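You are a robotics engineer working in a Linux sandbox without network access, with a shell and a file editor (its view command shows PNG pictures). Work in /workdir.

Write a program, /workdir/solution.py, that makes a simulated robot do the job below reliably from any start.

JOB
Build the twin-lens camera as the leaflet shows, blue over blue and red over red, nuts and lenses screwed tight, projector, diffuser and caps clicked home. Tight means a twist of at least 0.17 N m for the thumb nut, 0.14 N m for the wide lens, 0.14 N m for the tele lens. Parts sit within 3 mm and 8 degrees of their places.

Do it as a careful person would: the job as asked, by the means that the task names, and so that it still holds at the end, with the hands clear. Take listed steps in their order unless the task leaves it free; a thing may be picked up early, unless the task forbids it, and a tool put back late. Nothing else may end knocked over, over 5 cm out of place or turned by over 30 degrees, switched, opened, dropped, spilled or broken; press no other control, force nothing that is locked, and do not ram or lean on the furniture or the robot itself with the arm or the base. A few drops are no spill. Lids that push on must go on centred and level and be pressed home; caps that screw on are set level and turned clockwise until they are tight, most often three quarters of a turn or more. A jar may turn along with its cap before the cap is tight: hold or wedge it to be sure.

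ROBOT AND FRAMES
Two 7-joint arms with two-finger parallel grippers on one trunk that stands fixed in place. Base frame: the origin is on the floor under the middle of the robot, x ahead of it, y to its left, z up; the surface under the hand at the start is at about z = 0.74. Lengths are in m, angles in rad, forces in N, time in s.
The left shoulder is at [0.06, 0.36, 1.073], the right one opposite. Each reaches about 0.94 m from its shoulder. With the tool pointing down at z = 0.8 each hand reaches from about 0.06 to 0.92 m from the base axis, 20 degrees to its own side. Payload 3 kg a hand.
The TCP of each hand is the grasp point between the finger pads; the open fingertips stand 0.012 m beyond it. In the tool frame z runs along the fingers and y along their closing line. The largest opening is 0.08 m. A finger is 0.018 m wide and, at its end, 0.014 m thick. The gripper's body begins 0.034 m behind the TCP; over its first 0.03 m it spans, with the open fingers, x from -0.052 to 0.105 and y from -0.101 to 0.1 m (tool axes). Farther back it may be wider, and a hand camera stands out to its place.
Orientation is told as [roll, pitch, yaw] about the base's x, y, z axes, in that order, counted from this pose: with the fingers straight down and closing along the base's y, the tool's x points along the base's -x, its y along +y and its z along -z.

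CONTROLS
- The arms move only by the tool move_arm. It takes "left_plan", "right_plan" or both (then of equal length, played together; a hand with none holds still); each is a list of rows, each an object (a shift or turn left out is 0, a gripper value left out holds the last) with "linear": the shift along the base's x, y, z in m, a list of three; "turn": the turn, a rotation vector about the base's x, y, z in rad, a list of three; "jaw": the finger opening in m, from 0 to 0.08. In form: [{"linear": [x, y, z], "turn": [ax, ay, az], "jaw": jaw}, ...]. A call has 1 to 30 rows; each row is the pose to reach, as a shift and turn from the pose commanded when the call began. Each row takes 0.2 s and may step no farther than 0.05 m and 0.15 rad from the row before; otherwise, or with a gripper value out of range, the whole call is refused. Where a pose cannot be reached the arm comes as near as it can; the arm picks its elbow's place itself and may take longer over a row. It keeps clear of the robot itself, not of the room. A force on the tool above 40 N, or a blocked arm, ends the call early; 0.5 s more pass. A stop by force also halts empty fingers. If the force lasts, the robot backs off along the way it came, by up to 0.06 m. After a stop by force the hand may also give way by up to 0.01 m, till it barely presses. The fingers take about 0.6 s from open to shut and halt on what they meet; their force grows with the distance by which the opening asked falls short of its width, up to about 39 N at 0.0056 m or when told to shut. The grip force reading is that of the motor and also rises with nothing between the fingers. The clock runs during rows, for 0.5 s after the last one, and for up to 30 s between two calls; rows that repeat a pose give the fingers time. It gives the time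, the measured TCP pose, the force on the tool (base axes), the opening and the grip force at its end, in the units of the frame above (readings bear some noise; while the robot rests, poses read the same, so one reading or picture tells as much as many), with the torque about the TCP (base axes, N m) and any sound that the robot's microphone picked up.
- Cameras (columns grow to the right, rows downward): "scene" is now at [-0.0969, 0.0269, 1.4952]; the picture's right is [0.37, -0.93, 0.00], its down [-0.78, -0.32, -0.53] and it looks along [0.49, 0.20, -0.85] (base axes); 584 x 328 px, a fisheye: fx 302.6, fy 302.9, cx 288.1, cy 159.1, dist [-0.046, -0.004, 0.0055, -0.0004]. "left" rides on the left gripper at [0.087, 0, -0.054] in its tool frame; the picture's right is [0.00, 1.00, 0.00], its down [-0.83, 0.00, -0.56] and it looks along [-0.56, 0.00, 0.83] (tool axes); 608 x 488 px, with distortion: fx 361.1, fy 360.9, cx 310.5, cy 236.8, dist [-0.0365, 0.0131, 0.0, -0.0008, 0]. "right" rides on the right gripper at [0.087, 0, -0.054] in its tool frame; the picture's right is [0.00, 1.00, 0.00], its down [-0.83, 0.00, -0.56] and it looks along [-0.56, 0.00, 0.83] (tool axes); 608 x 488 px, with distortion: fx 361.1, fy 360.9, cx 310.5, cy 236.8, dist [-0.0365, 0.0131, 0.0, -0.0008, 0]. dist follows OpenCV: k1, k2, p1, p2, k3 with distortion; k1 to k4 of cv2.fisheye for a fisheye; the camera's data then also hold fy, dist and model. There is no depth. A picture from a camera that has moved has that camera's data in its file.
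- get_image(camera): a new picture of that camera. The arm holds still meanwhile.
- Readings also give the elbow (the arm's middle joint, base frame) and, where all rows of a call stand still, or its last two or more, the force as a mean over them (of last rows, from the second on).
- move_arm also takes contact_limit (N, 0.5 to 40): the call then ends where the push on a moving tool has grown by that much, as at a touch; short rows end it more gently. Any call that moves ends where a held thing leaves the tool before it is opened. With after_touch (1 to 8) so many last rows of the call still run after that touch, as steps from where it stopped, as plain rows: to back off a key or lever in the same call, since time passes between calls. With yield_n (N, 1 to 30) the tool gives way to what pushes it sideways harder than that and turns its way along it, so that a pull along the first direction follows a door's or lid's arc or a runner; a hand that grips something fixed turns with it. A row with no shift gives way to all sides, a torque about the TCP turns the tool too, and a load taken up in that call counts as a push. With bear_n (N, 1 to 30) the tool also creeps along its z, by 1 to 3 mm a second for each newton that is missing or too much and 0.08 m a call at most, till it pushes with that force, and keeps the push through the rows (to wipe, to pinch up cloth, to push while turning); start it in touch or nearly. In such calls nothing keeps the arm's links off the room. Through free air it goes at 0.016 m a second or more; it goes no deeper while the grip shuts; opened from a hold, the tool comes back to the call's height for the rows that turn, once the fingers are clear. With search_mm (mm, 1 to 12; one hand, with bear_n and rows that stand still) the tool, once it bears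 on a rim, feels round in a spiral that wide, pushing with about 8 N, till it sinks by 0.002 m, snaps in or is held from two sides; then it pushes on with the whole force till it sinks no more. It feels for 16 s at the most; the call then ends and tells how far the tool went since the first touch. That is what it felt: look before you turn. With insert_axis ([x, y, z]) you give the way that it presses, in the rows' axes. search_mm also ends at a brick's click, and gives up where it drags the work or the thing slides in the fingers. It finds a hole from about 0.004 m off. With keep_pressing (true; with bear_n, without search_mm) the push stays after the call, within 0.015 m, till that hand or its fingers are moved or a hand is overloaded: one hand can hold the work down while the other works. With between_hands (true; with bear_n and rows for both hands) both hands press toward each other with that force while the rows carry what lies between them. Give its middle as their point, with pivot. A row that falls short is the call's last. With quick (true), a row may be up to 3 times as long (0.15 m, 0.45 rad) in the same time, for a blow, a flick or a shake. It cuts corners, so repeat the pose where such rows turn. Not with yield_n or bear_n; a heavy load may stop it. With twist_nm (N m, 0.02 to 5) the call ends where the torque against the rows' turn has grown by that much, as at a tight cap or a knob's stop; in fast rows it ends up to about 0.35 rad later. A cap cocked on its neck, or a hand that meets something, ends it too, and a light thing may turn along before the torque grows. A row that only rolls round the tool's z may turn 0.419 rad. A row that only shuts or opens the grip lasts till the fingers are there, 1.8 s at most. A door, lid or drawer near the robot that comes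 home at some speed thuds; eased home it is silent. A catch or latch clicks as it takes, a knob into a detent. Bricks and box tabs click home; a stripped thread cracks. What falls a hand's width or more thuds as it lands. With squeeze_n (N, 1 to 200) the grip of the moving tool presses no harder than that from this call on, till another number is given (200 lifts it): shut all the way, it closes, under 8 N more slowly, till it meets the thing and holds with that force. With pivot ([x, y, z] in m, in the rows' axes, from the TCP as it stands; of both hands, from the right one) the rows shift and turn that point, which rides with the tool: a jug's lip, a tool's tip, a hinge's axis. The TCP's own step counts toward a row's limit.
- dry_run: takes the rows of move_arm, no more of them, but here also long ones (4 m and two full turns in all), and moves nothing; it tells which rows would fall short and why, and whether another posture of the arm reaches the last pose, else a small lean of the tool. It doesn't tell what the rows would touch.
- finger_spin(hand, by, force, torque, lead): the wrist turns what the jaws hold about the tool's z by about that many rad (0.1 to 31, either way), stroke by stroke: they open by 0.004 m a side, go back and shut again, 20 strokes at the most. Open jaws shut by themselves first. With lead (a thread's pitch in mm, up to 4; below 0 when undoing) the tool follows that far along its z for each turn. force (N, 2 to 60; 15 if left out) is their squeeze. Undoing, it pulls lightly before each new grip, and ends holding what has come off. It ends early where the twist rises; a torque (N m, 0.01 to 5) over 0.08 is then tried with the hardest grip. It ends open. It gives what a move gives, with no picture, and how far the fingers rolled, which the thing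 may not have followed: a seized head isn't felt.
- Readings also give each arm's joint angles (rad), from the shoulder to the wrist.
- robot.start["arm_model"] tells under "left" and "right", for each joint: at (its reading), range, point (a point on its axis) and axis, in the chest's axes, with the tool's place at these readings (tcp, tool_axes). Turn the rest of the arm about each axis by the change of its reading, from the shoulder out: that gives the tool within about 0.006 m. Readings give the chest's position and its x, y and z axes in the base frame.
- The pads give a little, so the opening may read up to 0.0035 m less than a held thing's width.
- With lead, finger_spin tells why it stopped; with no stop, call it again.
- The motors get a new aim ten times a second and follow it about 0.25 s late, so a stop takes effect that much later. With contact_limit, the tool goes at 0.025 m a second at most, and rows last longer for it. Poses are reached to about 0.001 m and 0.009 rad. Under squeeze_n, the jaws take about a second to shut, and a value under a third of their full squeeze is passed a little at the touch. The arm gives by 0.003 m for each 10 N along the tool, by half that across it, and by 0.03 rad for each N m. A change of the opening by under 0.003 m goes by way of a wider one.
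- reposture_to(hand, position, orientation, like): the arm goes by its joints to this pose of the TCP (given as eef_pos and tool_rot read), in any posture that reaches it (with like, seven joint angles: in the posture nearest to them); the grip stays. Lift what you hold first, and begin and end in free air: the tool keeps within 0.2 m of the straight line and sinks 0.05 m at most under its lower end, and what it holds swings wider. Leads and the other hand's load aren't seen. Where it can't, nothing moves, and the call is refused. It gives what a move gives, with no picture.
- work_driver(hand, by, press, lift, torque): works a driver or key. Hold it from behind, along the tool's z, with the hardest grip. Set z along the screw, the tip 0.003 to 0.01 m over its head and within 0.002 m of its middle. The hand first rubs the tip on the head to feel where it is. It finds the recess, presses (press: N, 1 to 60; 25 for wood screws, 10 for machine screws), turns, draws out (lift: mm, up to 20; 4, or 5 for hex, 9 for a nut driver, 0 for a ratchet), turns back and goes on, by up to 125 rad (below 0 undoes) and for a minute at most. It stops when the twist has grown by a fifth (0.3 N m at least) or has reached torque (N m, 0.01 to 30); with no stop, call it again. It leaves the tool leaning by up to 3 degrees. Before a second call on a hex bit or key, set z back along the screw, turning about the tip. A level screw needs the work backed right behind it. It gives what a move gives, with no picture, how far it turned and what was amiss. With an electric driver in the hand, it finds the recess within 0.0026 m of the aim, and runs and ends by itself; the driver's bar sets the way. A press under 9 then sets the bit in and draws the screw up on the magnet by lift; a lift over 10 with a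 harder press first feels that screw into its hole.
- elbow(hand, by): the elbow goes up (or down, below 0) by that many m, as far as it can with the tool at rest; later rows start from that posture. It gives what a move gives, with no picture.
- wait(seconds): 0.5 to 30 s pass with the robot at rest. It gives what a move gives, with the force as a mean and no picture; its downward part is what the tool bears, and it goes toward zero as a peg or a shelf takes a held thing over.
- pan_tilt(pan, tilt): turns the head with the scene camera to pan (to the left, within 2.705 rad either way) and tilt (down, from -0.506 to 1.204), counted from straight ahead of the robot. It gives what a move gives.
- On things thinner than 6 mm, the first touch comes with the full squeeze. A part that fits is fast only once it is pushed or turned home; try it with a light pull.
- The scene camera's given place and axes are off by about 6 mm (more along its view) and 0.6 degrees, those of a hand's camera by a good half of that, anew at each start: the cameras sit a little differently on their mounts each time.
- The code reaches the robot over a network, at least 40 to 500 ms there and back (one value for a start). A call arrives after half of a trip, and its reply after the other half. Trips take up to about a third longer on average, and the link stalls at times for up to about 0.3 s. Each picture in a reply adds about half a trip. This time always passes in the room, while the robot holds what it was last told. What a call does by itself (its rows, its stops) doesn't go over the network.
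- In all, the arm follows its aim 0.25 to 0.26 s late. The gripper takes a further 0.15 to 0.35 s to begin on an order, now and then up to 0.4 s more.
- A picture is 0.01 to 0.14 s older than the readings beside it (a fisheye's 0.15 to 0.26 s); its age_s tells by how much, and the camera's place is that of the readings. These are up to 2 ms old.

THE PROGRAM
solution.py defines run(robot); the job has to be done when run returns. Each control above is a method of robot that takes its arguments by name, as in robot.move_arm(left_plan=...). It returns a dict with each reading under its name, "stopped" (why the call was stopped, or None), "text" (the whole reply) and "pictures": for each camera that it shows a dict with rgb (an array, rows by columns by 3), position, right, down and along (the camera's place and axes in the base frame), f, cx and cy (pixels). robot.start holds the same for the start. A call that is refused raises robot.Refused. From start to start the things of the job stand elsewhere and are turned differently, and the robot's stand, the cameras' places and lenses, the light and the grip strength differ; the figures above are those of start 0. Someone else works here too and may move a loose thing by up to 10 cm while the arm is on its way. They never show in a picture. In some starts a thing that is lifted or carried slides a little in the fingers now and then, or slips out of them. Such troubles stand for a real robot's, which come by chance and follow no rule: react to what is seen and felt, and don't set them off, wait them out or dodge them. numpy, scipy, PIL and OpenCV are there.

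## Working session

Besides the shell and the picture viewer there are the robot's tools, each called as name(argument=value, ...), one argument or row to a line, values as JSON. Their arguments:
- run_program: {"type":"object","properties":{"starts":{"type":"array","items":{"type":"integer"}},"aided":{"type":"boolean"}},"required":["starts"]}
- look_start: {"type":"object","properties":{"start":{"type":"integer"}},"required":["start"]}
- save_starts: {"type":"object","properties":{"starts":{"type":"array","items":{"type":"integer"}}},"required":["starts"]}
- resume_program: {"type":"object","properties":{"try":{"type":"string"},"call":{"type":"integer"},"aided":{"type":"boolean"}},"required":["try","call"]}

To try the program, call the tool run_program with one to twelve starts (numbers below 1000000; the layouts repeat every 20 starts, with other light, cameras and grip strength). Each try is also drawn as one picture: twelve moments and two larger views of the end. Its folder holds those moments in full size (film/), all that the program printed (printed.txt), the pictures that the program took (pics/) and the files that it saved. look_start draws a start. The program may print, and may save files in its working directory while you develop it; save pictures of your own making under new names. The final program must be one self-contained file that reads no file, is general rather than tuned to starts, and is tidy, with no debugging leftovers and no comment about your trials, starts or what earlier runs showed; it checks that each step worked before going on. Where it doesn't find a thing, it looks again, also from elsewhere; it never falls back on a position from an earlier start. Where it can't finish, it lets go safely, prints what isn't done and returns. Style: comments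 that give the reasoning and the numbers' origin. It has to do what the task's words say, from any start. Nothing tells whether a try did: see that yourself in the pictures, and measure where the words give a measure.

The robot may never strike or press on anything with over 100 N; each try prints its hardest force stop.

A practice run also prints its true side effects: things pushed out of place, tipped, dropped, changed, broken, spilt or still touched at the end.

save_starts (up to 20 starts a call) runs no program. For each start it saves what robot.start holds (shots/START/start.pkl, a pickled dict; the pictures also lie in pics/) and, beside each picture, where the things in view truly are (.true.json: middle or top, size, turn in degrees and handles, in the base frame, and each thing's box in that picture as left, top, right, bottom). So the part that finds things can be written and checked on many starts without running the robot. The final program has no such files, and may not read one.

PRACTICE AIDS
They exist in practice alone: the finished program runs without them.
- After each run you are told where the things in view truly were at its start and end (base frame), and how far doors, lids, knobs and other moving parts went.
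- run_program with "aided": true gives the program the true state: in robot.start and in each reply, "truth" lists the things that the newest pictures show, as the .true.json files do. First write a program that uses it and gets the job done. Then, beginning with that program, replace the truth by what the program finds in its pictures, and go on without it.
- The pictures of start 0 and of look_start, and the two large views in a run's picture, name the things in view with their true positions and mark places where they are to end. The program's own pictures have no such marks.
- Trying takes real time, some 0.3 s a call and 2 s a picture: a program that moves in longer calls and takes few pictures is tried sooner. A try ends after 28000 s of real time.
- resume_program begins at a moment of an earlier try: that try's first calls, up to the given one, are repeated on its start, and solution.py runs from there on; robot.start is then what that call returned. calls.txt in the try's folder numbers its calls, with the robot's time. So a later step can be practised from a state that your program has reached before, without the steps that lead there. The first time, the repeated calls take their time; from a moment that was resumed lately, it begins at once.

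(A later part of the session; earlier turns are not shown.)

```bash
cd /workdir; cat src/p0_head* src/p1_models* src/p2_vision*
```

```text
"""Builds the twin-lens camera of the leaflet."""
from collections import namedtuple
from contextlib import suppress
from itertools import chain, islice

import cv2
import numpy as np
from scipy.spatial import cKDTree
from scipy.spatial.transform import Rotation

MM = 0.001
UP = np.array([0.0, 0.0, 1.0])


def spin(vector):
    return Rotation.from_rotvec(vector).as_matrix()


def rz(angle):
    return spin(UP * angle)


def turn_between(start, end):
    return Rotation.from_matrix(end @ start.T).as_rotvec()


def wrap(angle, period=2 * np.pi):
    return (angle + period / 2) % period - period / 2


def flat(vector):
    return float(np.hypot(vector[0], vector[1]))


def unit(vector):
    return vector / (np.linalg.norm(vector) + 1e-12)


def grid(*axes):
    return np.stack(np.meshgrid(*axes, indexing="ij"), -1).reshape(-1, len(axes))


# ---------------------------------------------------------------- the parts

# Colours that a pixel can be tested for. HOLE is a spot darker than all around it, PLAIN is
# light without such a spot. Polished walls mirror the table, so they may have ANY colour.
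TABLE, DARK, LIGHT, GOLD, PURPLE, BLUE, RED, GREEN, HOLE, PLAIN, ANY = range(11)

Solid = namedtuple("Solid", "centre low high radius bore half top wall")


def tube(radius, low, high, top, wall=None, bore=0, at=(0, 0)):
    return Solid(np.array(at) * MM, low * MM, high * MM, radius * MM, bore * MM, None,
                 top, top if wall is None else wall)


def box(half, low, high, top, wall=None, at=(0, 0)):
    return Solid(np.array(at) * MM, low * MM, high * MM, None, None, np.array(half) * MM,
                 top, top if wall is None else wall)


def spot(radius, level, colour, bore=0, at=(0, 0)):
    """A flat mark: a tube just high enough to be seen on the face that bears it."""
    return tube(radius, level, level + 0.02, colour, bore=bore, at=at)


# Sizes in mm, measured in close-up pictures, from the middle of each part's foot. On the base
# and the plate x runs from blue to red.
EYE_X, STUD_X, PIN_XY = 50, 98, 15
MODELS = {
    "base": [box((112.3, 35.5), 0, 18, LIGHT, ANY), tube(12.8, 18, 26, DARK, bore=8.8),
             box((22, 4.5), 18, 18.02, BLUE, at=(-EYE_X, -29.5)),
             box((22, 4.5), 18, 18.02, RED, at=(EYE_X, -29.5))]
    + [tube(2.9, 18, 62.3, ANY, at=(side * STUD_X, 0)) for side in (-1, 1)]
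    + [tube(2.9, 18, 21.7, GOLD, at=at + (side * EYE_X, 0))
       for side in (-1, 1) for at in grid((-PIN_XY, PIN_XY), (-PIN_XY, PIN_XY))]
    + [tube(1.5, 21.7, 29, ANY, at=(side * EYE_X + pin, pin))
       for side in (-1, 1) for pin in (-PIN_XY, PIN_XY)],
    "board": [box((18.8, 18.8), 0, 2.2, GREEN), tube(13.3, 2.2, 14, DARK)]
    + [spot(3.4, 2.2, GOLD, 2.1, (side * PIN_XY, side * PIN_XY)) for side in (-1, 1)],
    "filter": [tube(9.7, 0.5, 14, GOLD, bore=8), tube(8, 0, 8.4, ANY)],
    "baffle": [tube(16.6, 0.5, 23, DARK, bore=14.5)],
    "projector": [tube(7.3, 0, 7.5, DARK), tube(10.7, 7.5, 27, PURPLE), spot(4, 27, ANY)],
    "spacer": [tube(7.7, 0, 30, LIGHT, ANY), spot(4.5, 30, HOLE)],
    "plate": [box((110.8, 23.7), 0, 6.2, DARK), spot(8.8, 6.2, ANY)]
    + [spot(3.9, 6.2, ANY, at=(side * STUD_X, 0)) for side in (-1, 1)]
    + [tube(18.2, 6.2, 10, BLUE, bore=13.6, at=(-EYE_X, 0)), spot(13.6, 6.2, ANY, at=(-EYE_X, 0)),
       tube(14.3, 6.2, 10, RED, bore=9.7, at=(EYE_X, 0)), spot(9.7, 6.2, ANY, at=(EYE_X, 0))],
    "nut": [tube(6.8, 0, 4.2, ANY), tube(11.8, 4.2, 14, LIGHT, ANY), spot(3.4, 14, HOLE)],
    "diffuser": [tube(8, 0, 5.4, ANY), tube(11.8, 5.4, 15.4, LIGHT), tube(6, 15.4, 17.8, LIGHT),
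                 spot(4, 17.8, PLAIN)],
    "wide": [tube(12, 0, 4.5, ANY), tube(19, 4.5, 6.8, DARK), tube(19.9, 6.8, 13, BLUE),
             tube(19.9, 13, 39.3, DARK), tube(18.2, 39.3, 40.3, BLUE, DARK), spot(16, 40.3, ANY)],
    "tele": [tube(8, 0, 4.5, ANY), tube(15, 4.5, 6.8, DARK), tube(15.8, 6.8, 13.3, RED),
             tube(15.8, 13.3, 58.4, DARK), tube(13.9, 58.4, 60.2, RED, DARK), spot(11.6, 60.2, ANY)],
    "blue cap": [tube(23, 0, 11.7, BLUE)],
    "red cap": [tube(18.4, 0, 11.7, RED)],
}
# The plate waits on two rails, which a flat bar joins.
PLATE_REST = 14
RAILS = [box((6, 35), 0, PLATE_REST, ANY, at=(side * 75, 0)) for side in (-1, 1)]
RAILS.append(box((75, 7), 0, 4, ANY))


class Thing:
    """A model with its place: the middle of its foot and its axes."""

    def __init__(self, kind, position, axes=np.eye(3), solids=None):
        self.kind, self.position, self.axes = kind, np.array(position, float), axes
        self.solids = solids or MODELS[kind]
        self.height = max(solid.high for solid in self.solids)
        self.radius = max(solid.radius or flat(solid.half) for solid in self.solids)

    @property
    def yaw(self):
        return np.arctan2(self.axes[1, 0], self.axes[0, 0])

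    @property
    def tilt(self):
        return np.arccos(np.clip(self.axes[2, 2], -1, 1))

    @property
    def middle(self):
        return self.point(UP * self.height / 2)

    def point(self, local):
        return self.position + np.asarray(local) @ self.axes.T

    def local(self, point):
        return (point - self.position) @ self.axes

    def moved(self, shift, turn=(0, 0, 0)):
        return Thing(self.kind, self.position + shift, spin(turn) @ self.axes, self.solids)

    def within(self, frame):
        """The thing as seen from another thing's place and axes."""
        return Thing(self.kind, frame.local(self.position), frame.axes.T @ self.axes, self.solids)

    def on(self, frame):
        """The reverse of within. The axes are squared anew, or their rounding would compound."""
        axes = Rotation.from_matrix(frame.axes @ self.axes).as_matrix()
        return Thing(self.kind, frame.point(self.position), axes, self.solids)

    def gaps(self, points):
        """For each solid, how far the nearest of the points is from it; negative inside."""
        local, gaps = self.local(points), []
        for solid in self.solids:
            aside = local[:, :2] - solid.centre
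            aside = (np.hypot(*aside.T) - solid.radius if solid.radius
                     else (abs(aside) - solid.half).max(1))
            beyond = np.maximum(solid.low - local[:, 2], local[:, 2] - solid.high)
            gaps.append(np.maximum(aside, beyond).min(initial=1))
        return np.array(gaps)

    def extent(self, directions):
        """How far the thing reaches along each direction, counted from the frame's origin."""
        local = directions @ self.axes
        level, along = local[..., :2], local[..., 2]
        return directions @ self.position + np.max([
            level @ s.centre + np.maximum(s.low * along, s.high * along)
            + (s.radius * np.linalg.norm(level, axis=-1) if s.radius else abs(level) @ s.half)
            for s in self.solids], 0)

    @property
    def bottom(self):
        return -self.extent(-UP)

    def corners(self):
        """The corners of a box round the thing."""
        half = np.max([abs(s.centre) + (s.radius or s.half) for s in self.solids], 0)
        low = min(solid.low for solid in self.solids)
        return self.point(grid((-half[0], half[0]), (-half[1], half[1]), (low, self.height)))

    def cast(self, origin, rays):
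        """Where each ray first meets the thing (in ray lengths), and the colour there."""
        origin, rays = self.local(origin), rays @ self.axes + 1e-12
        depth, colour = np.full(len(rays), np.inf), np.full(len(rays), TABLE)
        for solid in self.solids:
            start = origin[:2] - solid.centre
            faces = np.sort((np.array([solid.low, solid.high]) - origin[2]) / rays[:, 2:], 1)
            if solid.radius:
                enter, leave = through_circle(start, rays[:, :2], solid.radius)
            else:
                near, far = (-solid.half - start) / rays[:, :2], (solid.half - start) / rays[:, :2]
                enter, leave = np.minimum(near, far).max(1), np.maximum(near, far).min(1)
            hit = np.maximum(enter, faces[:, 0])
            if solid.bore:
                enter, inner_wall = through_circle(start, rays[:, :2], solid.bore)
                hit = np.where((enter < hit) & (hit < inner_wall), inner_wall, hit)
            first = (hit > 0) & (hit < np.minimum(leave, faces[:, 1])) & (hit < depth)
            depth[first] = hit[first]
            colour[first] = np.where(hit == faces[:, 0], solid.top, solid.wall)[first]
        return depth, colour

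    def edges(self, eye):
        """Points 2 mm apart on all rims and outlines as seen from eye, with their tangents."""
        eye, lines = self.local(eye), []

        def line(start, end):
            count = int(np.linalg.norm(end - start) / (2 * MM))
            if count:
                along = (np.arange(count)[:, None] + 0.5) / count
                lines.append(np.c_[start + along * (end - start), np.tile(end - start, (count, 1))])

        for solid in self.solids:
            foot, head = (np.r_[solid.centre, level] for level in (solid.low, solid.high))
            ends = (head, foot) if solid.high - solid.low > 0.1 * MM else (head,)
            if solid.radius:
                for end, radius in [(e, solid.radius) for e in ends] + [(head, solid.bore)]:
                    angle = np.linspace(0, 2 * np.pi, int(np.pi * radius / MM), endpoint=False)
                    out = np.c_[np.cos(angle), np.sin(angle), 0 * angle]
                    lines.append(np.c_[end + radius * out, np.cross(UP, out)])
                to_eye = eye - foot
                graze = np.arccos(min(1, solid.radius / max(flat(to_eye), MM)))
                for angle in np.arctan2(to_eye[1], to_eye[0]) + np.array([-graze, graze]):
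                    out = solid.radius * rz(angle)[:, 0]
                    line(foot + out, head + out)
            else:
                ring = np.c_[solid.half * [[-1, -1], [1, -1], [1, 1], [-1, 1]], np.zeros(4)]
                for k in range(4):
                    for end in ends:
                        line(end + ring[k - 1], end + ring[k])
        lines = np.vstack(lines)
        tangents = lines[:, 3:] / np.linalg.norm(lines[:, 3:], axis=1, keepdims=True)
        return self.point(lines[:, :3]), tangents @ self.axes.T


def through_circle(start, steps, radius):
    """Where flat rays enter and leave a circle round the origin; a miss gives an empty span."""
    a, b = (steps ** 2).sum(1), steps @ start
    root = np.sqrt(np.maximum(b * b - a * (start @ start - radius ** 2), 0))
    return (-b - root) / a, (-b + root) / a


def merged(things):
    """One thing made of several that stand square on the first."""
    solids = []
    for thing in things:
        x, y, z = things[0].local(thing.position)
        solids += [s._replace(centre=s.centre + (x, y), low=s.low + z, high=s.high + z)
                   for s in thing.solids]
    return Thing(things[0].kind, things[0].position, things[0].axes, solids)


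def fingers(position, axes, opening):
    """The two fingers, a little oversize, as a thing in the tool's axes."""
    inner = opening / 2 / MM
    solids = [box((10, 8), -9, 13, ANY, at=(0, side * (inner + 7.5))) for side in (-1, 1)]
    solids += [box((13, 13), -60, -5, ANY, at=(0, side * (inner + 16))) for side in (-1, 1)]
    return Thing("fingers", position, axes, solids)


# ---------------------------------------------------------------- seeing

def camera_axes(picture):
    axes = np.transpose([picture["right"], picture["down"], picture["along"]])
    return Rotation.from_matrix(axes).as_matrix()


class View:
    """A hand camera's picture, with its colour masks and the fingers that stand in it."""

    def __init__(self, picture, hand, mount, table_tint=None):
        self.hand, self.told_axes = hand, camera_axes(picture)
        self.focal = np.array([picture["f"], picture["fy"]])
        self.centre = np.array([picture["cx"], picture["cy"]])
        self.dist = np.array(picture["dist"], float)
        self.rgb = picture["rgb"].astype(np.float32)
        self.size = np.array(self.rgb.shape[1::-1])
        self.tint, self.masks = colour_masks(self.rgb, table_tint)
        self.remount(mount)

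    def remount(self, mount):
        """Places the camera by its offset from the TCP and a small turn, in its own axes."""
        self.position = self.hand.position + self.told_axes @ mount[:3]
        self.axes = self.told_axes @ spin(mount[3:])

    def project(self, points):
        seen = (points - self.position) @ self.axes
        # Clipped well outside the picture, where the lens formula would fold back.
        xy = np.clip(seen[..., :2] / np.maximum(seen[..., 2:], MM), -1.5, 1.5)
        x, y, r2 = xy[..., 0], xy[..., 1], (xy ** 2).sum(-1)
        k1, k2, p1, p2, k3 = self.dist
        gain = 1 + r2 * (k1 + r2 * (k2 + r2 * k3))
        bent = np.stack([x * gain + 2 * p1 * x * y + p2 * (r2 + 2 * x * x),
                         y * gain + 2 * p2 * x * y + p1 * (r2 + 2 * y * y)], -1)
        return bent * self.focal + self.centre

    def rays(self, pixels):
        bent = (np.reshape(pixels, (-1, 1, 2)) - self.centre) / self.focal
        xy = cv2.undistortPoints(bent, np.eye(3), self.dist).reshape(-1, 2)
        return np.c_[xy, np.ones(len(xy))] @ self.axes.T

    def on_level(self, pixels, level):
        rays = self.rays(pixels)
        return self.position + rays * (level - self.position[2]) / np.minimum(rays[:, 2:], -1e-3)

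    def inside(self, pixels, margin=1):
        return ((pixels >= margin) & (pixels <= self.size - 1 - margin)).all(-1)

    def cast(self, things, rays):
        """Depth, colour and index of the first thing on each ray; -1 where there is none."""
        depth, colour = np.full(len(rays), np.inf), np.full(len(rays), TABLE)
        index = np.full(len(rays), -1)
        for k, thing in enumerate(things):
            hit, shade = thing.cast(self.position, rays)
            first = hit < depth
            depth[first], colour[first], index[first] = hit[first], shade[first], k
        return depth, colour, index


def colour_masks(rgb, tint):
    """Sorts pixels by their colour relative to the teal table, which cancels the light's cast.

    Colours are log ratios. Relative to the table, (red/green, blue/green) is (0.22, 0) for grey,
    (1.15, 0) red, (-0.2, 0.5) blue, (0.55, 0.6) purple, (0.36, -0.7) gold and (-0.24, -0.26)
    green; the limits lie between those. Dark and light overlap, for gloss and shadow.
    """
    log = np.log(cv2.GaussianBlur(rgb, (0, 0), 0.7) + 4)
    ratios, light = log[..., ::2] - log[..., 1:2], log.mean(2)
    if tint is None:
        # Of the large areas in view the table is the least red.
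        tint = np.array([np.percentile(ratios[..., 0], 10), np.median(ratios[..., 1])])
        for _ in range(3):
            tint = np.median(ratios[np.linalg.norm(ratios - tint, axis=2) < 0.08], 0)
    red, blue = np.moveaxis(ratios - tint, 2, 0)
    teal = np.hypot(red, blue) < 0.05
    light -= np.median(light[teal] if teal.any() else light)
    grey = (red > 0.11) & (red < 0.45) & (abs(blue) < 0.2)
    # 25 px is wider than any part's bore looks from the nearest view.
    pit = cv2.morphologyEx(light, cv2.MORPH_BLACKHAT, np.ones((25, 25), np.uint8))
    masks = np.ones((ANY + 1,) + light.shape, bool)
    masks[TABLE] = (red > -0.12) & (red < 0.11) & (abs(blue) < 0.11) & (light > -1)
    masks[DARK] = grey & (light < -0.15) | (light < -0.6) & (red < 0.45) & (abs(blue) < 0.25)
    masks[LIGHT] = grey & (light > -0.35)
    masks[GOLD] = (blue < -0.22) & (red > 0.08)
    masks[PURPLE] = (blue > 0.2) & (red > 0.3)
    masks[BLUE] = (blue > 0.2) & (red < 0.17)
    masks[RED] = (red > 0.5) & (abs(blue) < 0.25)
    masks[GREEN] = (blue < -0.1) & (red < 0.08)
    masks[HOLE] = pit > 0.2
    masks[PLAIN] = masks[LIGHT] & (pit < 0.12)
    return tint, masks


def stencil(view, thing, others, halo, rays=3000):
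    """Points on the thing that the view should show, with their colours.

    With halo, also points in a band of 2 to 5 mm round its outline, which should show the table.
    """
    outline = view.project(thing.corners())
    per_mm = view.focal[0] * MM / max((thing.position - view.position) @ view.axes[:, 2], 0.05)
    low = np.maximum(outline.min(0) - 6 * per_mm, 1)
    high = np.minimum(outline.max(0) + 6 * per_mm, view.size - 2)
    if (high - low).min() < 4:
        return np.zeros((0, 3)), np.zeros(0, int)
    step = max(1, np.sqrt((high - low).prod() / rays))
    columns, rows = (np.arange(a, b, step) for a, b in zip(low, high))
    rays = view.rays(grid(columns, rows))
    depth, colour, index = view.cast([thing, view.hand] + others, rays)
    keep = index == 0
    if halo:
        empty = (index < 0).reshape(len(columns), -1).astype(np.uint8)
        away = cv2.distanceTransform(empty, cv2.DIST_L2, 3).ravel() * step / per_mm
        own = (index != 0).reshape(len(columns), -1).astype(np.uint8)
        near = cv2.distanceTransform(own, cv2.DIST_L2, 3).ravel() * step / per_mm
        band = (away > 2) & (near < 5 + step / per_mm)
        depth[band] = (thing.position - view.position) @ view.axes[:, 2]
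        keep |= band
    return view.position + rays[keep] * depth[keep, None], colour[keep]


def agreement(view, points, colours, floor=0):
    """How well stencils (one for each leading index) fit: 1 is perfect.

    Each colour counts alike, so a thin ring or a small hole weighs as much as a large wall. With
    a floor, a colour that is missing altogether still counts as much as that.
    """
    pixels = np.clip(np.rint(view.project(points)).astype(int), 0, view.size - 1)
    hits = view.masks[colours, pixels[..., 1], pixels[..., 0]]
    shares = [hits[..., colours == c].mean(-1) for c in set(colours) - {ANY}
              if (colours == c).sum() > 3]
    if not shares:
        return np.zeros(points.shape[:-2])
    return np.maximum(shares, floor).prod(0) ** (1 / len(shares))


def match(view, thing, others=(), halo=False, floor=0):
    return float(agreement(view, *stencil(view, thing, list(others), halo), floor))


def slide(view, thing, reach, turns=(0,), others=(), halo=True):
    """The thing at the level shift (within reach) and turn where its colours fit best."""
    points, colours = stencil(view, thing, list(others), halo)
    if not len(points):
        return thing
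    # 80 points of each colour are enough to rank the places.
    few = np.concatenate([np.flatnonzero(colours == c)[::1 + (colours == c).sum() // 80]
                          for c in set(colours)])
    points, colours = points[few] - thing.position, colours[few]
    steps = np.linspace(-reach, reach, 1 + 2 * max(5, int(reach / (4 * MM))))
    shifts = grid(steps, steps, [0])
    scores = np.array([agreement(view, (thing.position + shifts)[:, None] + points @ rz(turn).T,
                                 colours, 0.02) for turn in turns])
    best = scores >= scores.max() - 0.01
    k = np.argmax(best.sum(1))
    return thing.moved(shifts[best[k]].mean(0), UP * turns[k])


Edges = namedtuple("Edges", "points normals pixels expected")


def borders(view, thing, others, margin):
    """Points on the thing's visible colour borders, with their pixels and normals."""
    points, tangents = thing.edges(view.position)
    pixels = view.project(points)
    along = view.project(points + tangents * 0.1 * MM) - pixels
    normals = along[:, ::-1] * (1, -1) / (np.linalg.norm(along, axis=1, keepdims=True) + 1e-9)
    keep = view.inside(pixels, margin)
    points, pixels, normals = points[keep], pixels[keep], normals[keep]
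    if not len(points):
        return points, pixels, normals
    scene = [view.hand, thing, *others]
    # A point is hidden by anything more than 0.5% nearer the camera, or next to a finger.
    visible = view.cast(scene, points - view.position)[0] > 0.995
    (_, colour_a, index_a), (_, colour_b, index_b) = (
        view.cast(scene, view.rays(pixels + side * normals)) for side in (-1, 1))
    keep = visible & (colour_a != colour_b) & (index_a != 0) & (index_b != 0)
    keep &= (colour_a != PLAIN) & (colour_b != PLAIN)
    return points[keep], pixels[keep], normals[keep]


def find_edges(view, thing, others, width):
    """Pairs the thing's borders with the nearest strong edges in the picture."""
    points, pixels, normals = borders(view, thing, others, width + 2)
    if not len(points):
        return Edges(points, normals, pixels, 0)
    offsets = np.arange(-width - 1, width + 1.1, 0.25)
    across = (pixels[:, None] + normals[:, None] * offsets[:, None]).astype(np.float32)
    profile = cv2.remap(view.rgb, across[..., 0], across[..., 1], cv2.INTER_LINEAR)
    profile = cv2.GaussianBlur(profile, (9, 1), 2, borderType=cv2.BORDER_REPLICATE)
    slope, offsets = np.linalg.norm(profile[:, 4:] - profile[:, :-4], axis=2), offsets[2:-2]
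    peaks = (slope[:, 1:-1] >= slope[:, :-2]) & (slope[:, 1:-1] >= slope[:, 2:])
    appeal = slope[:, 1:-1] * peaks * np.exp(-0.5 * (offsets[1:-1] / width) ** 2)
    row, peak = np.arange(len(points)), appeal.argmax(1) + 1
    before, top, after = (slope[row, peak + k] for k in (-1, 0, 1))
    offset = offsets[peak] + 0.125 * (after - before) / np.maximum(2 * top - before - after, 1e-3)
    # Grain alone gives slopes of up to 4 grey levels a pixel.
    keep = (appeal.max(1) > 0) & (top > 5)
    found = pixels + normals * offset[:, None]
    return Edges(points[keep], normals[keep], found[keep], len(points))


def misses(views, edges, points):
    """How many pixels the points lie beside the edges that they were paired with."""
    return np.concatenate([((view.project(at) - e.pixels) * e.normals).sum(1)
                           for view, e, at in zip(views, edges, points)])


def solve(residuals, spread, start):
    """Robust Gauss-Newton on pixel residuals; spread is each unknown's prior deviation."""
    free, x = np.flatnonzero(spread), np.array(start, float)
    prior = np.diag(1 / np.asarray(spread, float)[free] ** 2)
    for scale in (2, 1, 0.5, 0.5):
        r = residuals(x)
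        slopes = np.array([residuals(x + 1e-5 * np.eye(len(x))[k]) - r for k in free]) / 1e-5
        weighted = slopes / (1 + (r / scale) ** 2)
        x[free] -= np.linalg.solve(weighted @ slopes.T + prior, weighted @ r + prior @ x[free])
    return x


def fit(views, thing, spread, others=(), axes=np.eye(3), widths=(4, 2, 1.5)):
    """Moves the thing onto the pictures' edges.

    spread gives the prior deviation of three shifts and three turns along axes; 0 holds one
    fixed. Returns the moved thing and the share of its edges that lie within a pixel.
    """
    def placed(x):
        return thing.moved(axes @ x[:3], axes @ x[3:])

    x, share = np.zeros(6), 0
    for width in widths:
        edges = [find_edges(view, placed(x), list(others), width) for view in views]
        if sum(len(e.points) for e in edges) < 8:
            return placed(x), 0
        local = [placed(x).local(e.points) for e in edges]

        def residuals(x):
            return misses(views, edges, map(placed(x).point, local))

        x = solve(residuals, spread, x)
        share = (abs(residuals(x)) < 1).sum() / sum(e.expected for e in edges)
    return placed(x), share


def slope_tensor(view):
    """For each pixel, the three terms of the squared slope along a direction: xx, xy and yy."""
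    smooth = cv2.GaussianBlur(view.rgb, (0, 0), 1)
    across, down = (cv2.Sobel(smooth, -1, *order) / 8 for order in ((1, 0), (0, 1)))
    return np.stack([across * across, 2 * across * down, down * down], -1).sum(2)


def rake(view, thing, spans, others, axes):
    """Tries every move within spans (three shifts, three turns along axes), 2.5 px apart, and
    gives the thing after the one that lays most of its borders on edges."""
    points, pixels, normals = borders(view, thing, others, 2)
    if len(points) < 8:
        return thing
    few = slice(None, None, 1 + len(points) // 150)
    arms, pixels, normals = points[few] - thing.position, pixels[few], normals[few]

    def project(moves):
        turns = Rotation.from_rotvec(moves[:, 3:] @ axes.T).as_matrix().transpose(0, 2, 1)
        return view.project((thing.position + moves[:, :3] @ axes.T)[:, None] + arms @ turns)

    sweeps = np.percentile(abs(((project(np.diag(spans)) - pixels) * normals).sum(2)), 85, axis=1)
    shares = grid(*(np.arange(-n, n + 1) / max(n, 1) for n in np.minimum(sweeps // 2.5, 10)))
    tensor = slope_tensor(view)
    weights, scores = normals[:, [0, 0, 1]] * normals[:, [0, 1, 1]], []
    for batch in np.array_split(shares, 1 + len(shares) // 2000):
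        at = np.clip(np.rint(project(batch * spans)).astype(int), 0, view.size - 1)
        slope = np.sqrt(abs((tensor[at[..., 1], at[..., 0]] * weights).sum(2)))
        # A slope of 4 grey levels a pixel counts half; of equal moves the smaller wins.
        scores.append((slope / (slope + 4)).mean(1) - 0.01 * (batch ** 2).sum(1))
    move = shares[np.concatenate(scores).argmax()] * spans
    return thing.moved(axes @ move[:3], axes @ move[3:])


def pin_down(view, starts, spans, others=(), axes=np.eye(3)):
    """The best fit within spans of any of the starts, and the share of its edges that fit.

    A fit alone may lock on to a neighbouring edge once its start is 1.5 mm off.
    """
    starts = [starts[0]] + [rake(view, start, spans, others, axes) for start in starts]
    fits = [fit([view], start, np.array(spans) / 3, others, axes, (3, 2, 1.5)) for start in starts]
    return max(fits, key=lambda found: found[1])


def fit_mount(views, thing, mount, others=()):
    """Solves for the camera's mount and the thing's place together, from views all round it.

    An error of the mount turns with the hand while the thing stays put; that tells them apart.
    """
    others, x = list(others), np.zeros(10)
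    # The priors are the stated mount errors, then wide ones for the thing's x, y and yaw.
    spread = np.r_[[4 * MM] * 3, [0.006] * 3, 0.02, 0.02, 0, 0.1]
    loose = (5 * MM, 5 * MM, 3 * MM, 0.005, 0.005, 0.03)
    seen = [fit([v], slide(v, thing, 10 * MM, (0,), others), loose, others)[0] for v in views]
    for width in (2, 2, 1.5):
        edges = [find_edges(view, t, others, width) for view, t in zip(views, seen)]
        local = [t.local(e.points) for t, e in zip(seen, edges)]

        def residuals(x):
            for view in views:
                view.remount(mount + x[:6])
            return misses(views, edges, map(thing.moved(x[6:9], UP * x[9]).point, local))

        x = solve(residuals, spread, x)
        share = (abs(residuals(x)) < 1).sum() / max(1, sum(e.expected for e in edges))
        seen = [thing.moved(x[6:9], UP * x[9])] * len(views)
    return mount + x[:6], seen[0], share
```

```bash
cd /workdir; cat src/p3_find* src/p3b*
```

```text
# ---------------------------------------------------------------- finding

# For each small part, the colour of a blob that gives it away, the blob's height over the
# table, and the least and greatest width that the blob may have (mm).
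SEEDS = {"board": (GREEN, 2, 15, 50), "filter": (GOLD, 8, 10, 30), "baffle": (DARK, 12, 22, 55),
         "projector": (PURPLE, 17, 14, 38), "spacer": (HOLE, 30, 3, 13), "nut": (HOLE, 14, 3, 11),
         "diffuser": (LIGHT, 12, 16, 36), "wide": (DARK, 24, 28, 70), "tele": (DARK, 32, 26, 70),
         "blue cap": (BLUE, 7, 32, 60), "red cap": (RED, 7, 26, 50)}
# Whole parts in plain sight match at over 0.85; other things that are taken for them, under 0.7.
GOOD_MATCH = 0.72
# Parts that are not round, with the turn after which they look the same again.
KEYED = {"base": 2 * np.pi, "plate": 2 * np.pi, "board": np.pi}
# The leaflet's face as measured in pictures: width, height, and how far it leans back (rad).
LEAFLET = 0.42, 0.265, 0.47


def blobs(view, colour, level, least, most):
    """Where blobs of this colour and width (mm) would lie if they were at this level."""
    mask = view.masks[colour].astype(np.uint8)
    if colour == HOLE:
        mask &= cv2.blur(view.masks[LIGHT].astype(np.float32), (15, 15)) > 0.4
    elif colour == GREEN:
        # A board's barrel splits its green into corners, which are joined again here.
        mask = cv2.morphologyEx(mask, cv2.MORPH_OPEN, np.ones((3, 3), np.uint8))
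        mask |= view.masks[DARK] & (cv2.dilate(mask, np.ones((9, 9), np.uint8)) > 0)
    _, _, stats, centres = cv2.connectedComponentsWithStats(mask)
    if len(stats) < 2:
        return np.zeros((0, 3))
    places = view.on_level(centres[1:], level)
    distance = (places - view.position) @ view.axes[:, 2]
    width = np.sqrt(stats[1:, cv2.CC_STAT_AREA] * 4 / np.pi) * distance / view.focal[0] / MM
    return places[(width > least) & (width < most) & (distance < 0.6)]


def in_sight(view, thing, others=()):
    """The share of the thing's outline that is in the picture and hidden by nothing else."""
    points = thing.edges(view.position)[0][::3]
    hidden = view.cast([view.hand, *others], points - view.position)[0] < 0.995
    return float((view.inside(view.project(points), 2) & ~hidden).mean())


def spread_of(thing, shift=3 * MM, turn=0.05):
    """The prior for a thing that stands level at a known height."""
    return shift, shift, 0, 0, 0, turn if thing.kind in KEYED else 0


def locate(view, thing, reach, others=(), swing=0.1):
    """The thing fitted to the view, and its match.

    It is looked for within reach (m) and swing (rad) of where it is thought to be.
    """
    others, turns = list(others), (0,)
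    if thing.kind in KEYED:
        # Steps that move the thing's rim by about 2.5 mm, the smallest turns first.
        turns = np.arange(0, swing, 2.5 * MM / thing.radius)
        turns = np.c_[turns, -turns].ravel()[1:]
    thing = slide(view, thing, reach, turns, others)
    thing, _ = fit([view], thing, spread_of(thing), others)
    if thing.kind == "board":
        # Only the two gold rings tell a board from itself a quarter turn on.
        thing = max(thing, thing.moved(0, UP * np.pi / 2), key=lambda t: match(view, t, others))
    return thing, match(view, thing, others, halo=True)


def guesses(view, kind, table):
    """Rough places for a kind of part; base and plate bear blue and red 100 mm apart."""
    if kind in SEEDS:
        colour, level, least, most = SEEDS[kind]
        return [Thing(kind, [x, y, table]) for x, y, _ in
                blobs(view, colour, table + level * MM, least, most)]
    found = []
    level, aside = (18, 29.5) if kind == "base" else (9, 0)
    for foot in (0,) if kind == "base" else (PLATE_REST,):
        for blue in blobs(view, BLUE, table + (foot + level) * MM, 12, 40):
            for red in blobs(view, RED, table + (foot + level) * MM, 12, 40):
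                if abs(flat(red - blue) - 2 * EYE_X * MM) < 8 * MM:
                    axes = rz(np.arctan2(*(red - blue)[1::-1]))
                    middle = (red + blue) / 2 + axes @ [0, aside * MM, -level * MM]
                    found.append(Thing(kind, middle, axes))
    return found


def detect(view, kinds, table, others=()):
    """All things of these kinds that the view shows well, with their matches."""
    found, others = [], list(others)
    for kind in kinds:
        for guess in guesses(view, kind, table):
            if in_sight(view, guess, others) < 0.6 or match(view, guess, others, True) == 0 \
                    and kind in ("spacer", "nut"):
                continue
            reach, swing = (12 * MM, np.pi / 2) if kind == "board" else (7 * MM, 0.03)
            thing, score = locate(view, guess, reach, others, swing)
            if score > GOOD_MATCH and in_sight(view, thing, others) > 0.7:
                found.append((score, thing))
    return found


def footprint_gap(thing, points):
    """How far points lie, seen from above, outside the thing; negative inside."""
    local, solid = thing.local(np.atleast_2d(points))[:, :2], thing.solids[0]
    if solid.half is None:
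        return np.linalg.norm(local, axis=1) - thing.radius
    return (abs(local) - solid.half).max(1)


def elect(sightings, wanted):
    """Picks the things that most and best sightings agree on; wanted lists a kind for each."""
    def support(thing):
        return sum(score - 0.65 for score, other in sightings if other.kind == thing.kind
                   and np.linalg.norm(other.position - thing.position) < 12 * MM)

    chosen, wanted = [], list(wanted)
    for _, thing in sorted(sightings, key=lambda s: (s[1].kind in SEEDS, -support(s[1]), -s[0])):
        if thing.kind in wanted and all(footprint_gap(c, thing.position) > 3 * MM for c in chosen):
            wanted.remove(thing.kind)
            chosen.append(thing)
    return chosen


class Ground:
    """A plan of the table in cells of 4 mm, made from the survey's views."""

    CELL = 4 * MM

    def __init__(self, level, views):
        xs, ys = np.arange(0.1, 1.05, self.CELL), np.arange(-0.75, 0.95, self.CELL)
        self.cells = grid(xs, ys, [level]).reshape(len(xs), -1, 3)
        self.bare, self.seen = np.zeros((2, len(xs), len(ys)), bool)
        for view in views:
            pixels = np.rint(view.project(self.cells)).astype(int)
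            inside = view.inside(pixels) & ((self.cells - view.position) @ view.axes[:, 2] > 0)
            bare = cv2.medianBlur(view.masks[TABLE].astype(np.uint8), 3) > 0
            self.seen |= inside
            self.bare[inside] |= bare[pixels[inside][:, 1], pixels[inside][:, 0]]
        # Specks of teal are not the table; gaps in it of up to 100 mm are where things stand.
        table = cv2.morphologyEx(self.bare.astype(np.uint8), cv2.MORPH_OPEN, np.ones((7, 7)))
        table = cv2.morphologyEx(table, cv2.MORPH_CLOSE, np.ones((25, 25)))
        self.leaflet, edge = np.zeros((0, 3)), self.leaflet_edge()
        if edge:
            (middle, heading), (width, height, lean) = edge, LEAFLET
            _, side, up = grid([0], np.linspace(-width / 2, width / 2, 43),
                               np.linspace(0, height, 40)).T
            self.leaflet = middle + np.c_[up * np.tan(lean), side, up] @ rz(heading).T
            depth, side, _ = np.moveaxis((self.cells - middle) @ rz(heading), 2, 0)
            table[(depth > 0) & (abs(side) < width / 2 + depth + 0.01)] = 0
        self.inland = cv2.distanceTransform(table, cv2.DIST_L2, 5) * self.CELL

    def holds(self, places):
        """Whether places are on the table, at least 6 mm from its edge and from the leaflet."""
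        at = np.rint((places - self.cells[0, 0])[:, :2] / self.CELL).astype(int) + 1
        return np.pad(self.inland, 1)[tuple(np.clip(at, 0, np.add(self.inland.shape, 1)).T)] > 6 * MM

    def around(self, point, radius):
        cells = self.cells[self.inland > 0]
        return cells[np.hypot(*(cells - point)[:, :2].T) < radius]

    def leaflet_edge(self):
        """The middle and heading of the leaflet's lower edge, or None.

        That edge is 420 mm long, with bare table before it and beside it but none behind.
        """
        sign = np.where(self.bare, 1.0, -1.0) * self.seen
        steps = np.arange(-66, 67) * self.CELL
        offsets, best = grid(steps, steps, [0]), (0.7, None)
        for heading in np.radians(np.arange(-46, 47, 2)):
            depth, side, _ = abs(offsets @ rz(heading)).T
            behind = (offsets @ rz(heading))[:, 0] > 0
            zones = ((1, ~behind & (depth < 0.012) & (side < 0.21)),
                     (-1, behind & (depth < 0.012) & (side < 0.21)),
                     (-1, behind & (depth < 0.06) & (side < 0.21)),
                     (1, (depth < 0.016) & (side > 0.21) & (side < 0.24)))
            kernel = sum(want * zone / zone.sum() for want, zone in zones) / len(zones)
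            score = cv2.filter2D(sign, -1, kernel.reshape(len(steps), -1),
                                 borderType=cv2.BORDER_CONSTANT)
            if score.max() > best[0]:
                best = score.max(), (self.cells.reshape(-1, 3)[score.argmax()], heading)
        return best[1]


# ---------------------------------------------------------------- finding what has fallen

# Parts that are the same either way up.
TWO_WAY = ("filter", "baffle", "spacer")
# In a hunt, parts score 0.6 to 1 in their true poses, and other things under 0.55.
LIKELY, SURE = 0.56, 0.68


def surface(things, places, side=1):
    """The level of the things' top (or, with side -1, underside) at each place; else infinite."""
    levels = np.full(len(places), -side * np.inf)
    # Rays from 100 m off are as good as parallel.
    eye = places.mean(0) + UP * side * 100
    for thing in things:
        hits = places[:, 2] + side * 100 * (1 - thing.cast(eye, places - eye)[0])
        levels = np.maximum(levels, hits) if side > 0 else np.minimum(levels, hits)
    return levels


class Clues:
    """What a view shows that the known things don't account for."""

    def __init__(self, view, known, ground):
        self.view = view
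        # What each pixel should show, worked out at half the resolution.
        columns, rows = (np.arange(0.5, size, 2) for size in view.size)
        pixels = grid(rows, columns)[:, ::-1]
        rays, depth = view.rays(pixels), np.full(len(pixels), np.inf)
        colour = np.where(ground.holds(view.on_level(pixels, ground.cells[0, 0, 2])), TABLE, ANY)
        for thing in known + [view.hand]:
            outline = view.project(thing.corners())
            near = ((pixels > outline.min(0) - 9) & (pixels < outline.max(0) + 9)).all(1)
            near = np.flatnonzero(near | (thing is view.hand))
            hit, shade = thing.cast(view.position, rays[near])
            first = hit < depth[near]
            depth[near[first]], colour[near[first]] = hit[first], shade[first]
        colour = np.kron(colour.reshape(len(rows), -1), np.ones((2, 2))).astype(np.uint8)
        # Things are known to 2 px, so a pixel may have any colour that is foreseen that near.
        wide, narrow = np.ones((5, 5), np.uint8), np.ones((3, 3), np.uint8)
        foreseen = [cv2.dilate((colour == c).astype(np.uint8), wide) > 0 for c in range(ANY + 1)]
        self.odd = ~(foreseen & view.masks).any(0) & ~view.masks[TABLE]
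        # Edges are sorted into eight directions and spread by 2 px; foreseen ones count half.
        angles = np.arange(8) * np.pi / 8
        normals = np.c_[np.cos(angles), np.sin(angles)]
        slopes = np.sqrt(abs(slope_tensor(view) @ (normals[:, [0, 0, 1]] * normals[:, [0, 1, 1]]).T))
        edges = slopes / (slopes + 4) * (slopes / (slopes.max(2, keepdims=True) + 1e-6)) ** 4
        borderland = np.sum(foreseen, 0) > 1
        edges[borderland] /= 2
        self.edges = cv2.GaussianBlur(cv2.dilate(edges.astype(np.float32), narrow), (0, 0), 1.2)
        # A light part on the light base shows by its edges alone.
        self.odd_edges = (edges.max(2) > 0.55) & ~borderland & (colour == LIGHT)
        # A polished wall may mirror the table, but more often it doesn't.
        self.masks = np.dstack([*view.masks[:ANY], 1 - view.masks[TABLE] / 2]).astype(np.float16)

    def read(self, image, points, *index):
        at = np.clip(np.rint(self.view.project(points)).astype(int), 0, self.view.size - 1)
        return image[(at[..., 1], at[..., 0], *index)]

    def oddness(self, kind, places):
        """The share of odd pixels in a part's colours round each place; NaN where out of sight."""
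        view = self.view
        colours = list({c for solid in MODELS[kind] for c in (solid.top, solid.wall)} - {ANY})
        odd = (self.odd | self.odd_edges) & view.masks[colours].any(0)
        blur = 0.5 * Thing(kind, UP).radius * view.focal[0] / (view.position[2] - places[0, 2])
        shares = self.read(cv2.GaussianBlur(odd.astype(np.float32), (0, 0), blur), places)
        hidden = view.cast([view.hand], places - view.position)[0] < 1
        return np.where(view.inside(view.project(places), 8) & ~hidden, shares, np.nan)

    def rate(self, thing, shifts):
        """Three shares for each shift of the thing: of its borders that lie on edges, of its area
        that has its colours, and of its surroundings in which nothing odd is left."""
        points, _, normals = borders(self.view, thing, [], 2)
        area, colours = stencil(self.view, thing, [], True, 500)
        own = colours != TABLE
        if len(points) < 8 or own.all() or not own.any():
            return np.zeros((3, len(shifts)))
        few, shifts = slice(None, None, 1 + len(points) // 60), shifts[:, None]
        directions = np.rint(np.arctan2(*normals[few].T[::-1]) / np.pi * 8).astype(int) % 8
        return np.array([self.read(self.edges, shifts + points[few], directions).mean(1),
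                         self.read(self.masks, shifts + area[own], colours[own]).mean(1),
                         1 - self.read(self.odd, shifts + area[~own]).mean(1)])


def suspects(clues, kind, known, cells):
    """Where, among these cells of the table, the views show something like this part."""
    level = cells[0, 2]
    if kind == "plate":
        return [guess for lift in (0, 0.04) for clue in clues
                for guess in guesses(clue.view, kind, level + lift)
                if np.hypot(*(cells - guess.position)[:, :2].T).min() < Ground.CELL]
    part = Thing(kind, UP)
    heights = np.maximum(surface(known, cells), level) + min(part.radius, part.height / 2)
    shares = np.array([clue.oddness(kind, np.c_[cells[:, :2], heights]) for clue in clues])
    # Of places that are equally odd, those that more views show come first.
    shares, found = np.nansum(shares, 0) / (np.isfinite(shares).sum(0) + 0.5), []
    while shares.max() > 0.1 and len(found) < 8:
        found.append(Thing(kind, cells[shares.argmax()]))
        found[-1].sh = shares.max()  #DBG
        shares[np.hypot(*(cells - found[-1].position)[:, :2].T) < max(0.022, part.radius * 1.5)] = 0
    return found


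def attitudes(thing):
    """The ways in which a part may lie, 15 degrees apart. The long plate is taken to lie face up
    at about its given yaw, and needs finer steps."""
    if thing.kind == "plate":
        angles = grid([0], np.arange(-20, 21, 2.5), np.arange(-30, 31, 15))
        return thing.axes @ Rotation.from_euler("ZYX", angles, degrees=True).as_matrix()
    angles = [(heading, tilt, roll) for tilt in range(0, 91 if thing.kind in TWO_WAY else 181, 15)
              for heading in np.linspace(0, 360, round(23 * np.sin(np.radians(tilt))) + 1, False)
              for roll in ((0, 30, 60) if thing.kind == "board" else (0,))]
    return Rotation.from_euler("ZYZ", angles, degrees=True).as_matrix()


def hunt(clues, suspect, known, level, seats=()):
    """The part in its likeliest pose within 18 mm of a suspect place, with a score up to about 1.

    Each attitude is tried at places 3 mm apart, resting on the table or on known things; the best
    are fitted to all views at once. Seats are further poses to try, in which it rests in a hole.
    """
    clues = [clue for clue in clues if in_sight(clue.view, suspect) > 0.6] or clues
    views, cell, origin = [clue.view for clue in clues], 3 * MM, suspect.position
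    span, here = np.arange(-50, 51), np.zeros((1, 3))
    levels = np.maximum(level, surface(known, origin + grid(span, span, [0]) * cell))
    levels = levels.reshape(len(span), -1)

    def resting(thing, steps):
        near = span[abs(span) * cell < np.hypot(thing.radius, thing.height / 2)]
        own = thing.middle + grid(near, near, [0]) * cell
        under = surface([thing], own, -1)
        at = np.rint((own[np.isfinite(under)] - origin) / cell + steps[:, None]).astype(int)
        at = np.clip(at + 50, 0, 100)
        lifts = (levels[at[..., 0], at[..., 1]] - under[np.isfinite(under)]).max(1)
        return steps * cell + UP * lifts[:, None]

    steps, ranked = grid(span[44:-44], span[44:-44], [0]), []
    for axes in attitudes(suspect):
        thing = Thing(suspect.kind, origin - axes[:, 2] * suspect.height / 2, axes)
        shifts = resting(thing, steps)
        usual = UP * np.median(shifts[:, 2])
        rating = sum(clue.rate(thing.moved(usual), shifts - usual).sum(0) for clue in clues)
        ranked.append((rating.max(), thing.moved(shifts[rating.argmax()])))
    ranked = [thing for _, thing in sorted(ranked, key=lambda entry: -entry[0])]
    on_end = [thing for thing in ranked if abs(thing.axes[2, 2]) > 0.99999]
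    found = []
    for start in [*seats, *on_end, *(thing for thing in ranked[:14] if thing not in on_end)]:
        # On end is how most parts come to rest: that is kept exactly, and preferred a little.
        square = start in on_end or start in seats
        swing = 0 if square else 0.2
        spread = 3 * MM, 3 * MM, 3 * MM, swing, swing, 0.2 if start.kind in KEYED else 0
        thing, share = fit(views, start, spread, known, start.axes, (5, 3, 2, 1.5))
        _, colours, halo = np.mean([clue.rate(thing, here)[:, 0] for clue in clues], 0)
        gap = 0 if start in seats else abs(resting(thing, here)[0, 2]) / MM
        odd = np.nan_to_num([clue.oddness(thing.kind, thing.middle[None]) for clue in clues]).mean()
        score = (share * np.sqrt(colours * halo) + 0.1 * odd + 0.04 * square
                 - 0.05 * np.clip(gap - 1.5, 0, 5))
        count = sum(len(borders(view, thing, known, 3)[0]) for view in views)
        found.append(((score - 0.36) * count, score, thing))
        thing.info = share, colours, halo, gap  #DBG
    DBG["hunt"] = found  #DBG
    # Of two poses with the same outline, the one that accounts for more edges is the true one.
    return max(found, key=lambda entry: entry[0])[1:]
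```

```bash
cd /workdir; cat src/p4_arm*
```

```text
# ---------------------------------------------------------------- moving

TOOL_DOWN = np.diag([-1.0, 1.0, -1.0])
# With the tool upright at the table's level an arm gets to 0.80 m from its shoulder.
REACH = 0.775
# The last joint has 5.72 rad; this much either way of its middle leaves a little for the elbow.
WRIST = 2.7


class Trouble(Exception):
    """A step went wrong; it may be tried again."""


class Missing(Trouble):
    """A thing was not found, though it was looked for from everywhere."""


def rotation(pose):
    return Rotation.from_euler("xyz", pose[3:]).as_matrix()


def hand_at(pose, opening=0.0):
    return fingers(pose[:3], rotation(pose) @ TOOL_DOWN, opening)


def gripper_at(pose, opening):
    hand = hand_at(pose, opening)
    return Thing("gripper", hand.position, hand.axes, hand.solids + BODY)


def raised(pose, by):
    return pose + np.r_[0, 0, by, 0, 0, 0]


def drawn_back(pose, by):
    """The pose so far back along the fingers."""
    return pose + np.r_[rotation(pose)[:, 2] * by, 0, 0, 0]


def depth_in_hand(part, pose):
    """How far the hand must draw back from the pose till its fingertips are clear of the part."""
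    back = rotation(pose)[:, 2]
    return part.extent(back) - pose[:3] @ back + TIP


def path_through(poses, step):
    """Poses along straight lines through the given ones, at most step and 0.13 rad apart."""
    path = [poses[0]]
    for pose in poses[1:]:
        way = pose - path[-1]
        count = 1 + int(max(np.linalg.norm(way[:3]) / step, np.linalg.norm(way[3:]) / 0.13))
        path += list(path[-1] + way * np.arange(1, count + 1)[:, None] / count)
    return path


def pose_for(held, position, yaw):
    """The pose, at this yaw of the hand, in which a held part stands upright at position."""
    lean = np.cross(TOOL_DOWN @ held.axes[:, 2], UP)
    size = np.linalg.norm(lean) + 1e-9
    turn = rz(yaw) @ spin(lean / size * np.arcsin(min(size, 1)))
    roll, pitch, heading = Rotation.from_matrix(turn).as_euler("xyz")
    return np.r_[position - turn @ TOOL_DOWN @ held.position, roll, pitch, yaw + wrap(heading - yaw)]


class Arm:
    """One arm. A pose is x, y, z, roll, pitch and yaw; the yaw counts on past half a turn."""

    def __init__(self, robot, side):
        self.robot, self.side, self.sign = robot, side, 1 if side == "left" else -1
        self.shoulder = np.array([0.06, 0.36 * self.sign, 1.073])
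        self.held, self.width = None, 0  # The held part in the tool's axes, and its width there.
        self.tint, self.heard = None, ""
        self.read(robot.start)
        picture = robot.start["pictures"][side]
        self.mount = np.r_[(picture["position"] - self.pose[:3]) @ camera_axes(picture), 0, 0, 0]

    def easy_yaw(self, point):
        """The yaw at the middle of the wrist's range, with the tool at this point."""
        return np.arctan2(*(point[:2] - self.shoulder[:2])[::-1]) - self.sign * np.pi / 4

    def wound(self, yaw, point):
        return self.easy_yaw(point) + wrap(yaw - self.easy_yaw(point))

    def strain(self, pose):
        """How awkward the pose is with the elbow up, as so many m of room; infinite if too much.

        By the arm's model, upper arm and forearm are 0.327 and 0.393 m long, and the forearm's
        axis points 0.21 rad under its line. The wrist is 0.207 m behind the TCP and 0.088 m aside.
        """
        ahead, _, back = rotation(pose).T
        forearm = span = pose[:3] + 0.207 * back - self.shoulder
        for _ in range(3):
            aside = unit(forearm - (forearm @ back) * back)
            wrist = span - 0.088 * aside
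            far, hinge = np.linalg.norm(wrist), unit(np.cross(UP, wrist))
            dip = 0.21 + np.arccos(min(1, (0.393 ** 2 + far ** 2 - 0.327 ** 2) / (0.786 * far)))
            forearm = spin(hinge * dip) @ wrist / far
            # A leaning tool that comes near the forearm's line may flip the wrist over.
            in_line = np.cross(forearm, hinge) @ back + 0.7 * abs(hinge @ back) < 0.3
            if in_line:
                break
        roll = np.arctan2(np.cross(aside, ahead) @ back, aside @ ahead) + self.sign * np.pi / 4
        roll = max(abs(wrap(roll)), abs(pose[5] - self.easy_yaw(pose)))
        # More than 0.2 m past the robot's middle the hand would meet the other, parked one.
        if not 0.2 < far < 0.695 or roll > WRIST or pose[1] * self.sign < -0.2:
            return np.inf
        return roll ** 2 * MM + 0.2 * max(0, 0.35 - far) + 0.2 * (in_line and abs(pose[4]) > 0.2)

    def load(self, pose=None):
        return self.held.on(hand_at(self.pose if pose is None else pose))

    def has_lost_part(self):
        return self.held and self.opening < self.width - 5 * MM

    def read(self, reply):
        position, (roll, pitch, yaw) = (np.array(reply[f"{self.side}_{name}"])
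                                        for name in ("eef_pos", "tool_rot"))
        self.pose = np.r_[position, roll, pitch, self.wound(yaw, position)]
        self.opening = reply[f"{self.side}_opening"]
        self.joints = np.array(reply[f"{self.side}_joint angles"])
        self.twist = reply[f"{self.side}_moment"][2]
        self.heard += "".join(line for line in reply["text"].splitlines() if "heard" in line)

    def rows(self, rows, **options):
        """Plays rows; tells whether they ran to their end."""
        try:
            reply = self.robot.move_arm(**{f"{self.side}_plan": rows}, **options)
        except self.robot.Refused as refusal:
            raise Trouble(f"a move was refused: {refusal}")
        self.read(reply)
        dbg_reply(self, reply, options)  #DBG
        if self.has_lost_part():
            raise Trouble(f"the {self.held.kind} left the fingers")
        return not reply["stopped"]

    def move(self, *poses, step=0.045, jaw=None, **options):
        """Goes through the poses in straight lines; False if a touch ended the move."""
        path = path_through([self.pose, *poses], step)
        grip = {} if jaw is None else {"jaw": jaw}
        # 24 rows turn by less than half a turn, so that their rotation vectors don't flip.
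        for first in range(0, len(path) - 1, 24):
            start, *leg = path[first:first + 25]
            rows = [dict(linear=(pose[:3] - start[:3]).tolist(),
                         turn=turn_between(rotation(start), rotation(pose)).tolist(), **grip)
                    for pose in leg]
            if not self.rows(rows, **options):
                return False
            miss = self.pose - leg[-1]
            if np.linalg.norm(miss[:3]) > 10 * MM or np.linalg.norm(miss[3:]) > 0.06:
                raise Trouble(f"the {self.side} arm fell short of its aim")
        return True

    def go(self, *poses, **options):
        """A move through what should be free air."""
        if not self.move(*poses, **options):
            raise Trouble(f"the {self.side} hand met something on its way")

    def unwind(self):
        """Turns of the hand wind joints 1 and 3 against each other, and the elbow then swings
        out sideways, where it may meet the room. This brings it back over the shoulder."""
        first, second, third, fourth, _, sixth, last = self.joints
        if (abs(third) > 0.35 and abs(last + self.sign * np.pi / 4) < WRIST - 0.2
                and abs(self.pose[4]) < 0.3):
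            before = self.pose  #DBG
            with suppress(self.robot.Refused):
                self.read(self.robot.reposture_to(
                    hand=self.side, position=self.pose[:3].tolist(),
                    orientation=wrap(self.pose[3:]).tolist(),
                    like=[first + third, second, 0, fourth, 0, sixth, last]))
            dbg("  unwind", self.side, round(third, 2), "->", self.joints[2], (self.pose - before) * 1000)  #DBG

    def settle(self, pose):
        """Each move ends up to 1 mm off at random; small corrections take that out."""
        for _ in range(4):
            miss = pose - self.pose
            if flat(miss) < 0.45 * MM and abs(miss[2]) < MM and abs(miss[3:]).max() < 0.008:
                break
            self.go(pose)

    def feel(self, pose, step=2 * MM):
        """Moves toward the pose until it touches; 2 mm a row keeps the late stop under 10 N."""
        return not self.move(pose, step=step, contact_limit=3)

    def shut(self, force):
        self.rows([{"jaw": 0}], squeeze_n=force)

    def open(self, opening):
        self.held = None
        self.rows([{"jaw": opening}])

    def look(self):
        # The hand creeps for a moment after a move, and a picture comes without readings.
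        self.read(self.robot.wait(seconds=0.5))
        picture = self.robot.get_image(camera=self.side)["pictures"][self.side]
        view = View(picture, hand_at(self.pose, self.opening), self.mount, self.tint)
        self.tint = view.tint
        dbg_view(self, view)  #DBG
        return view
```

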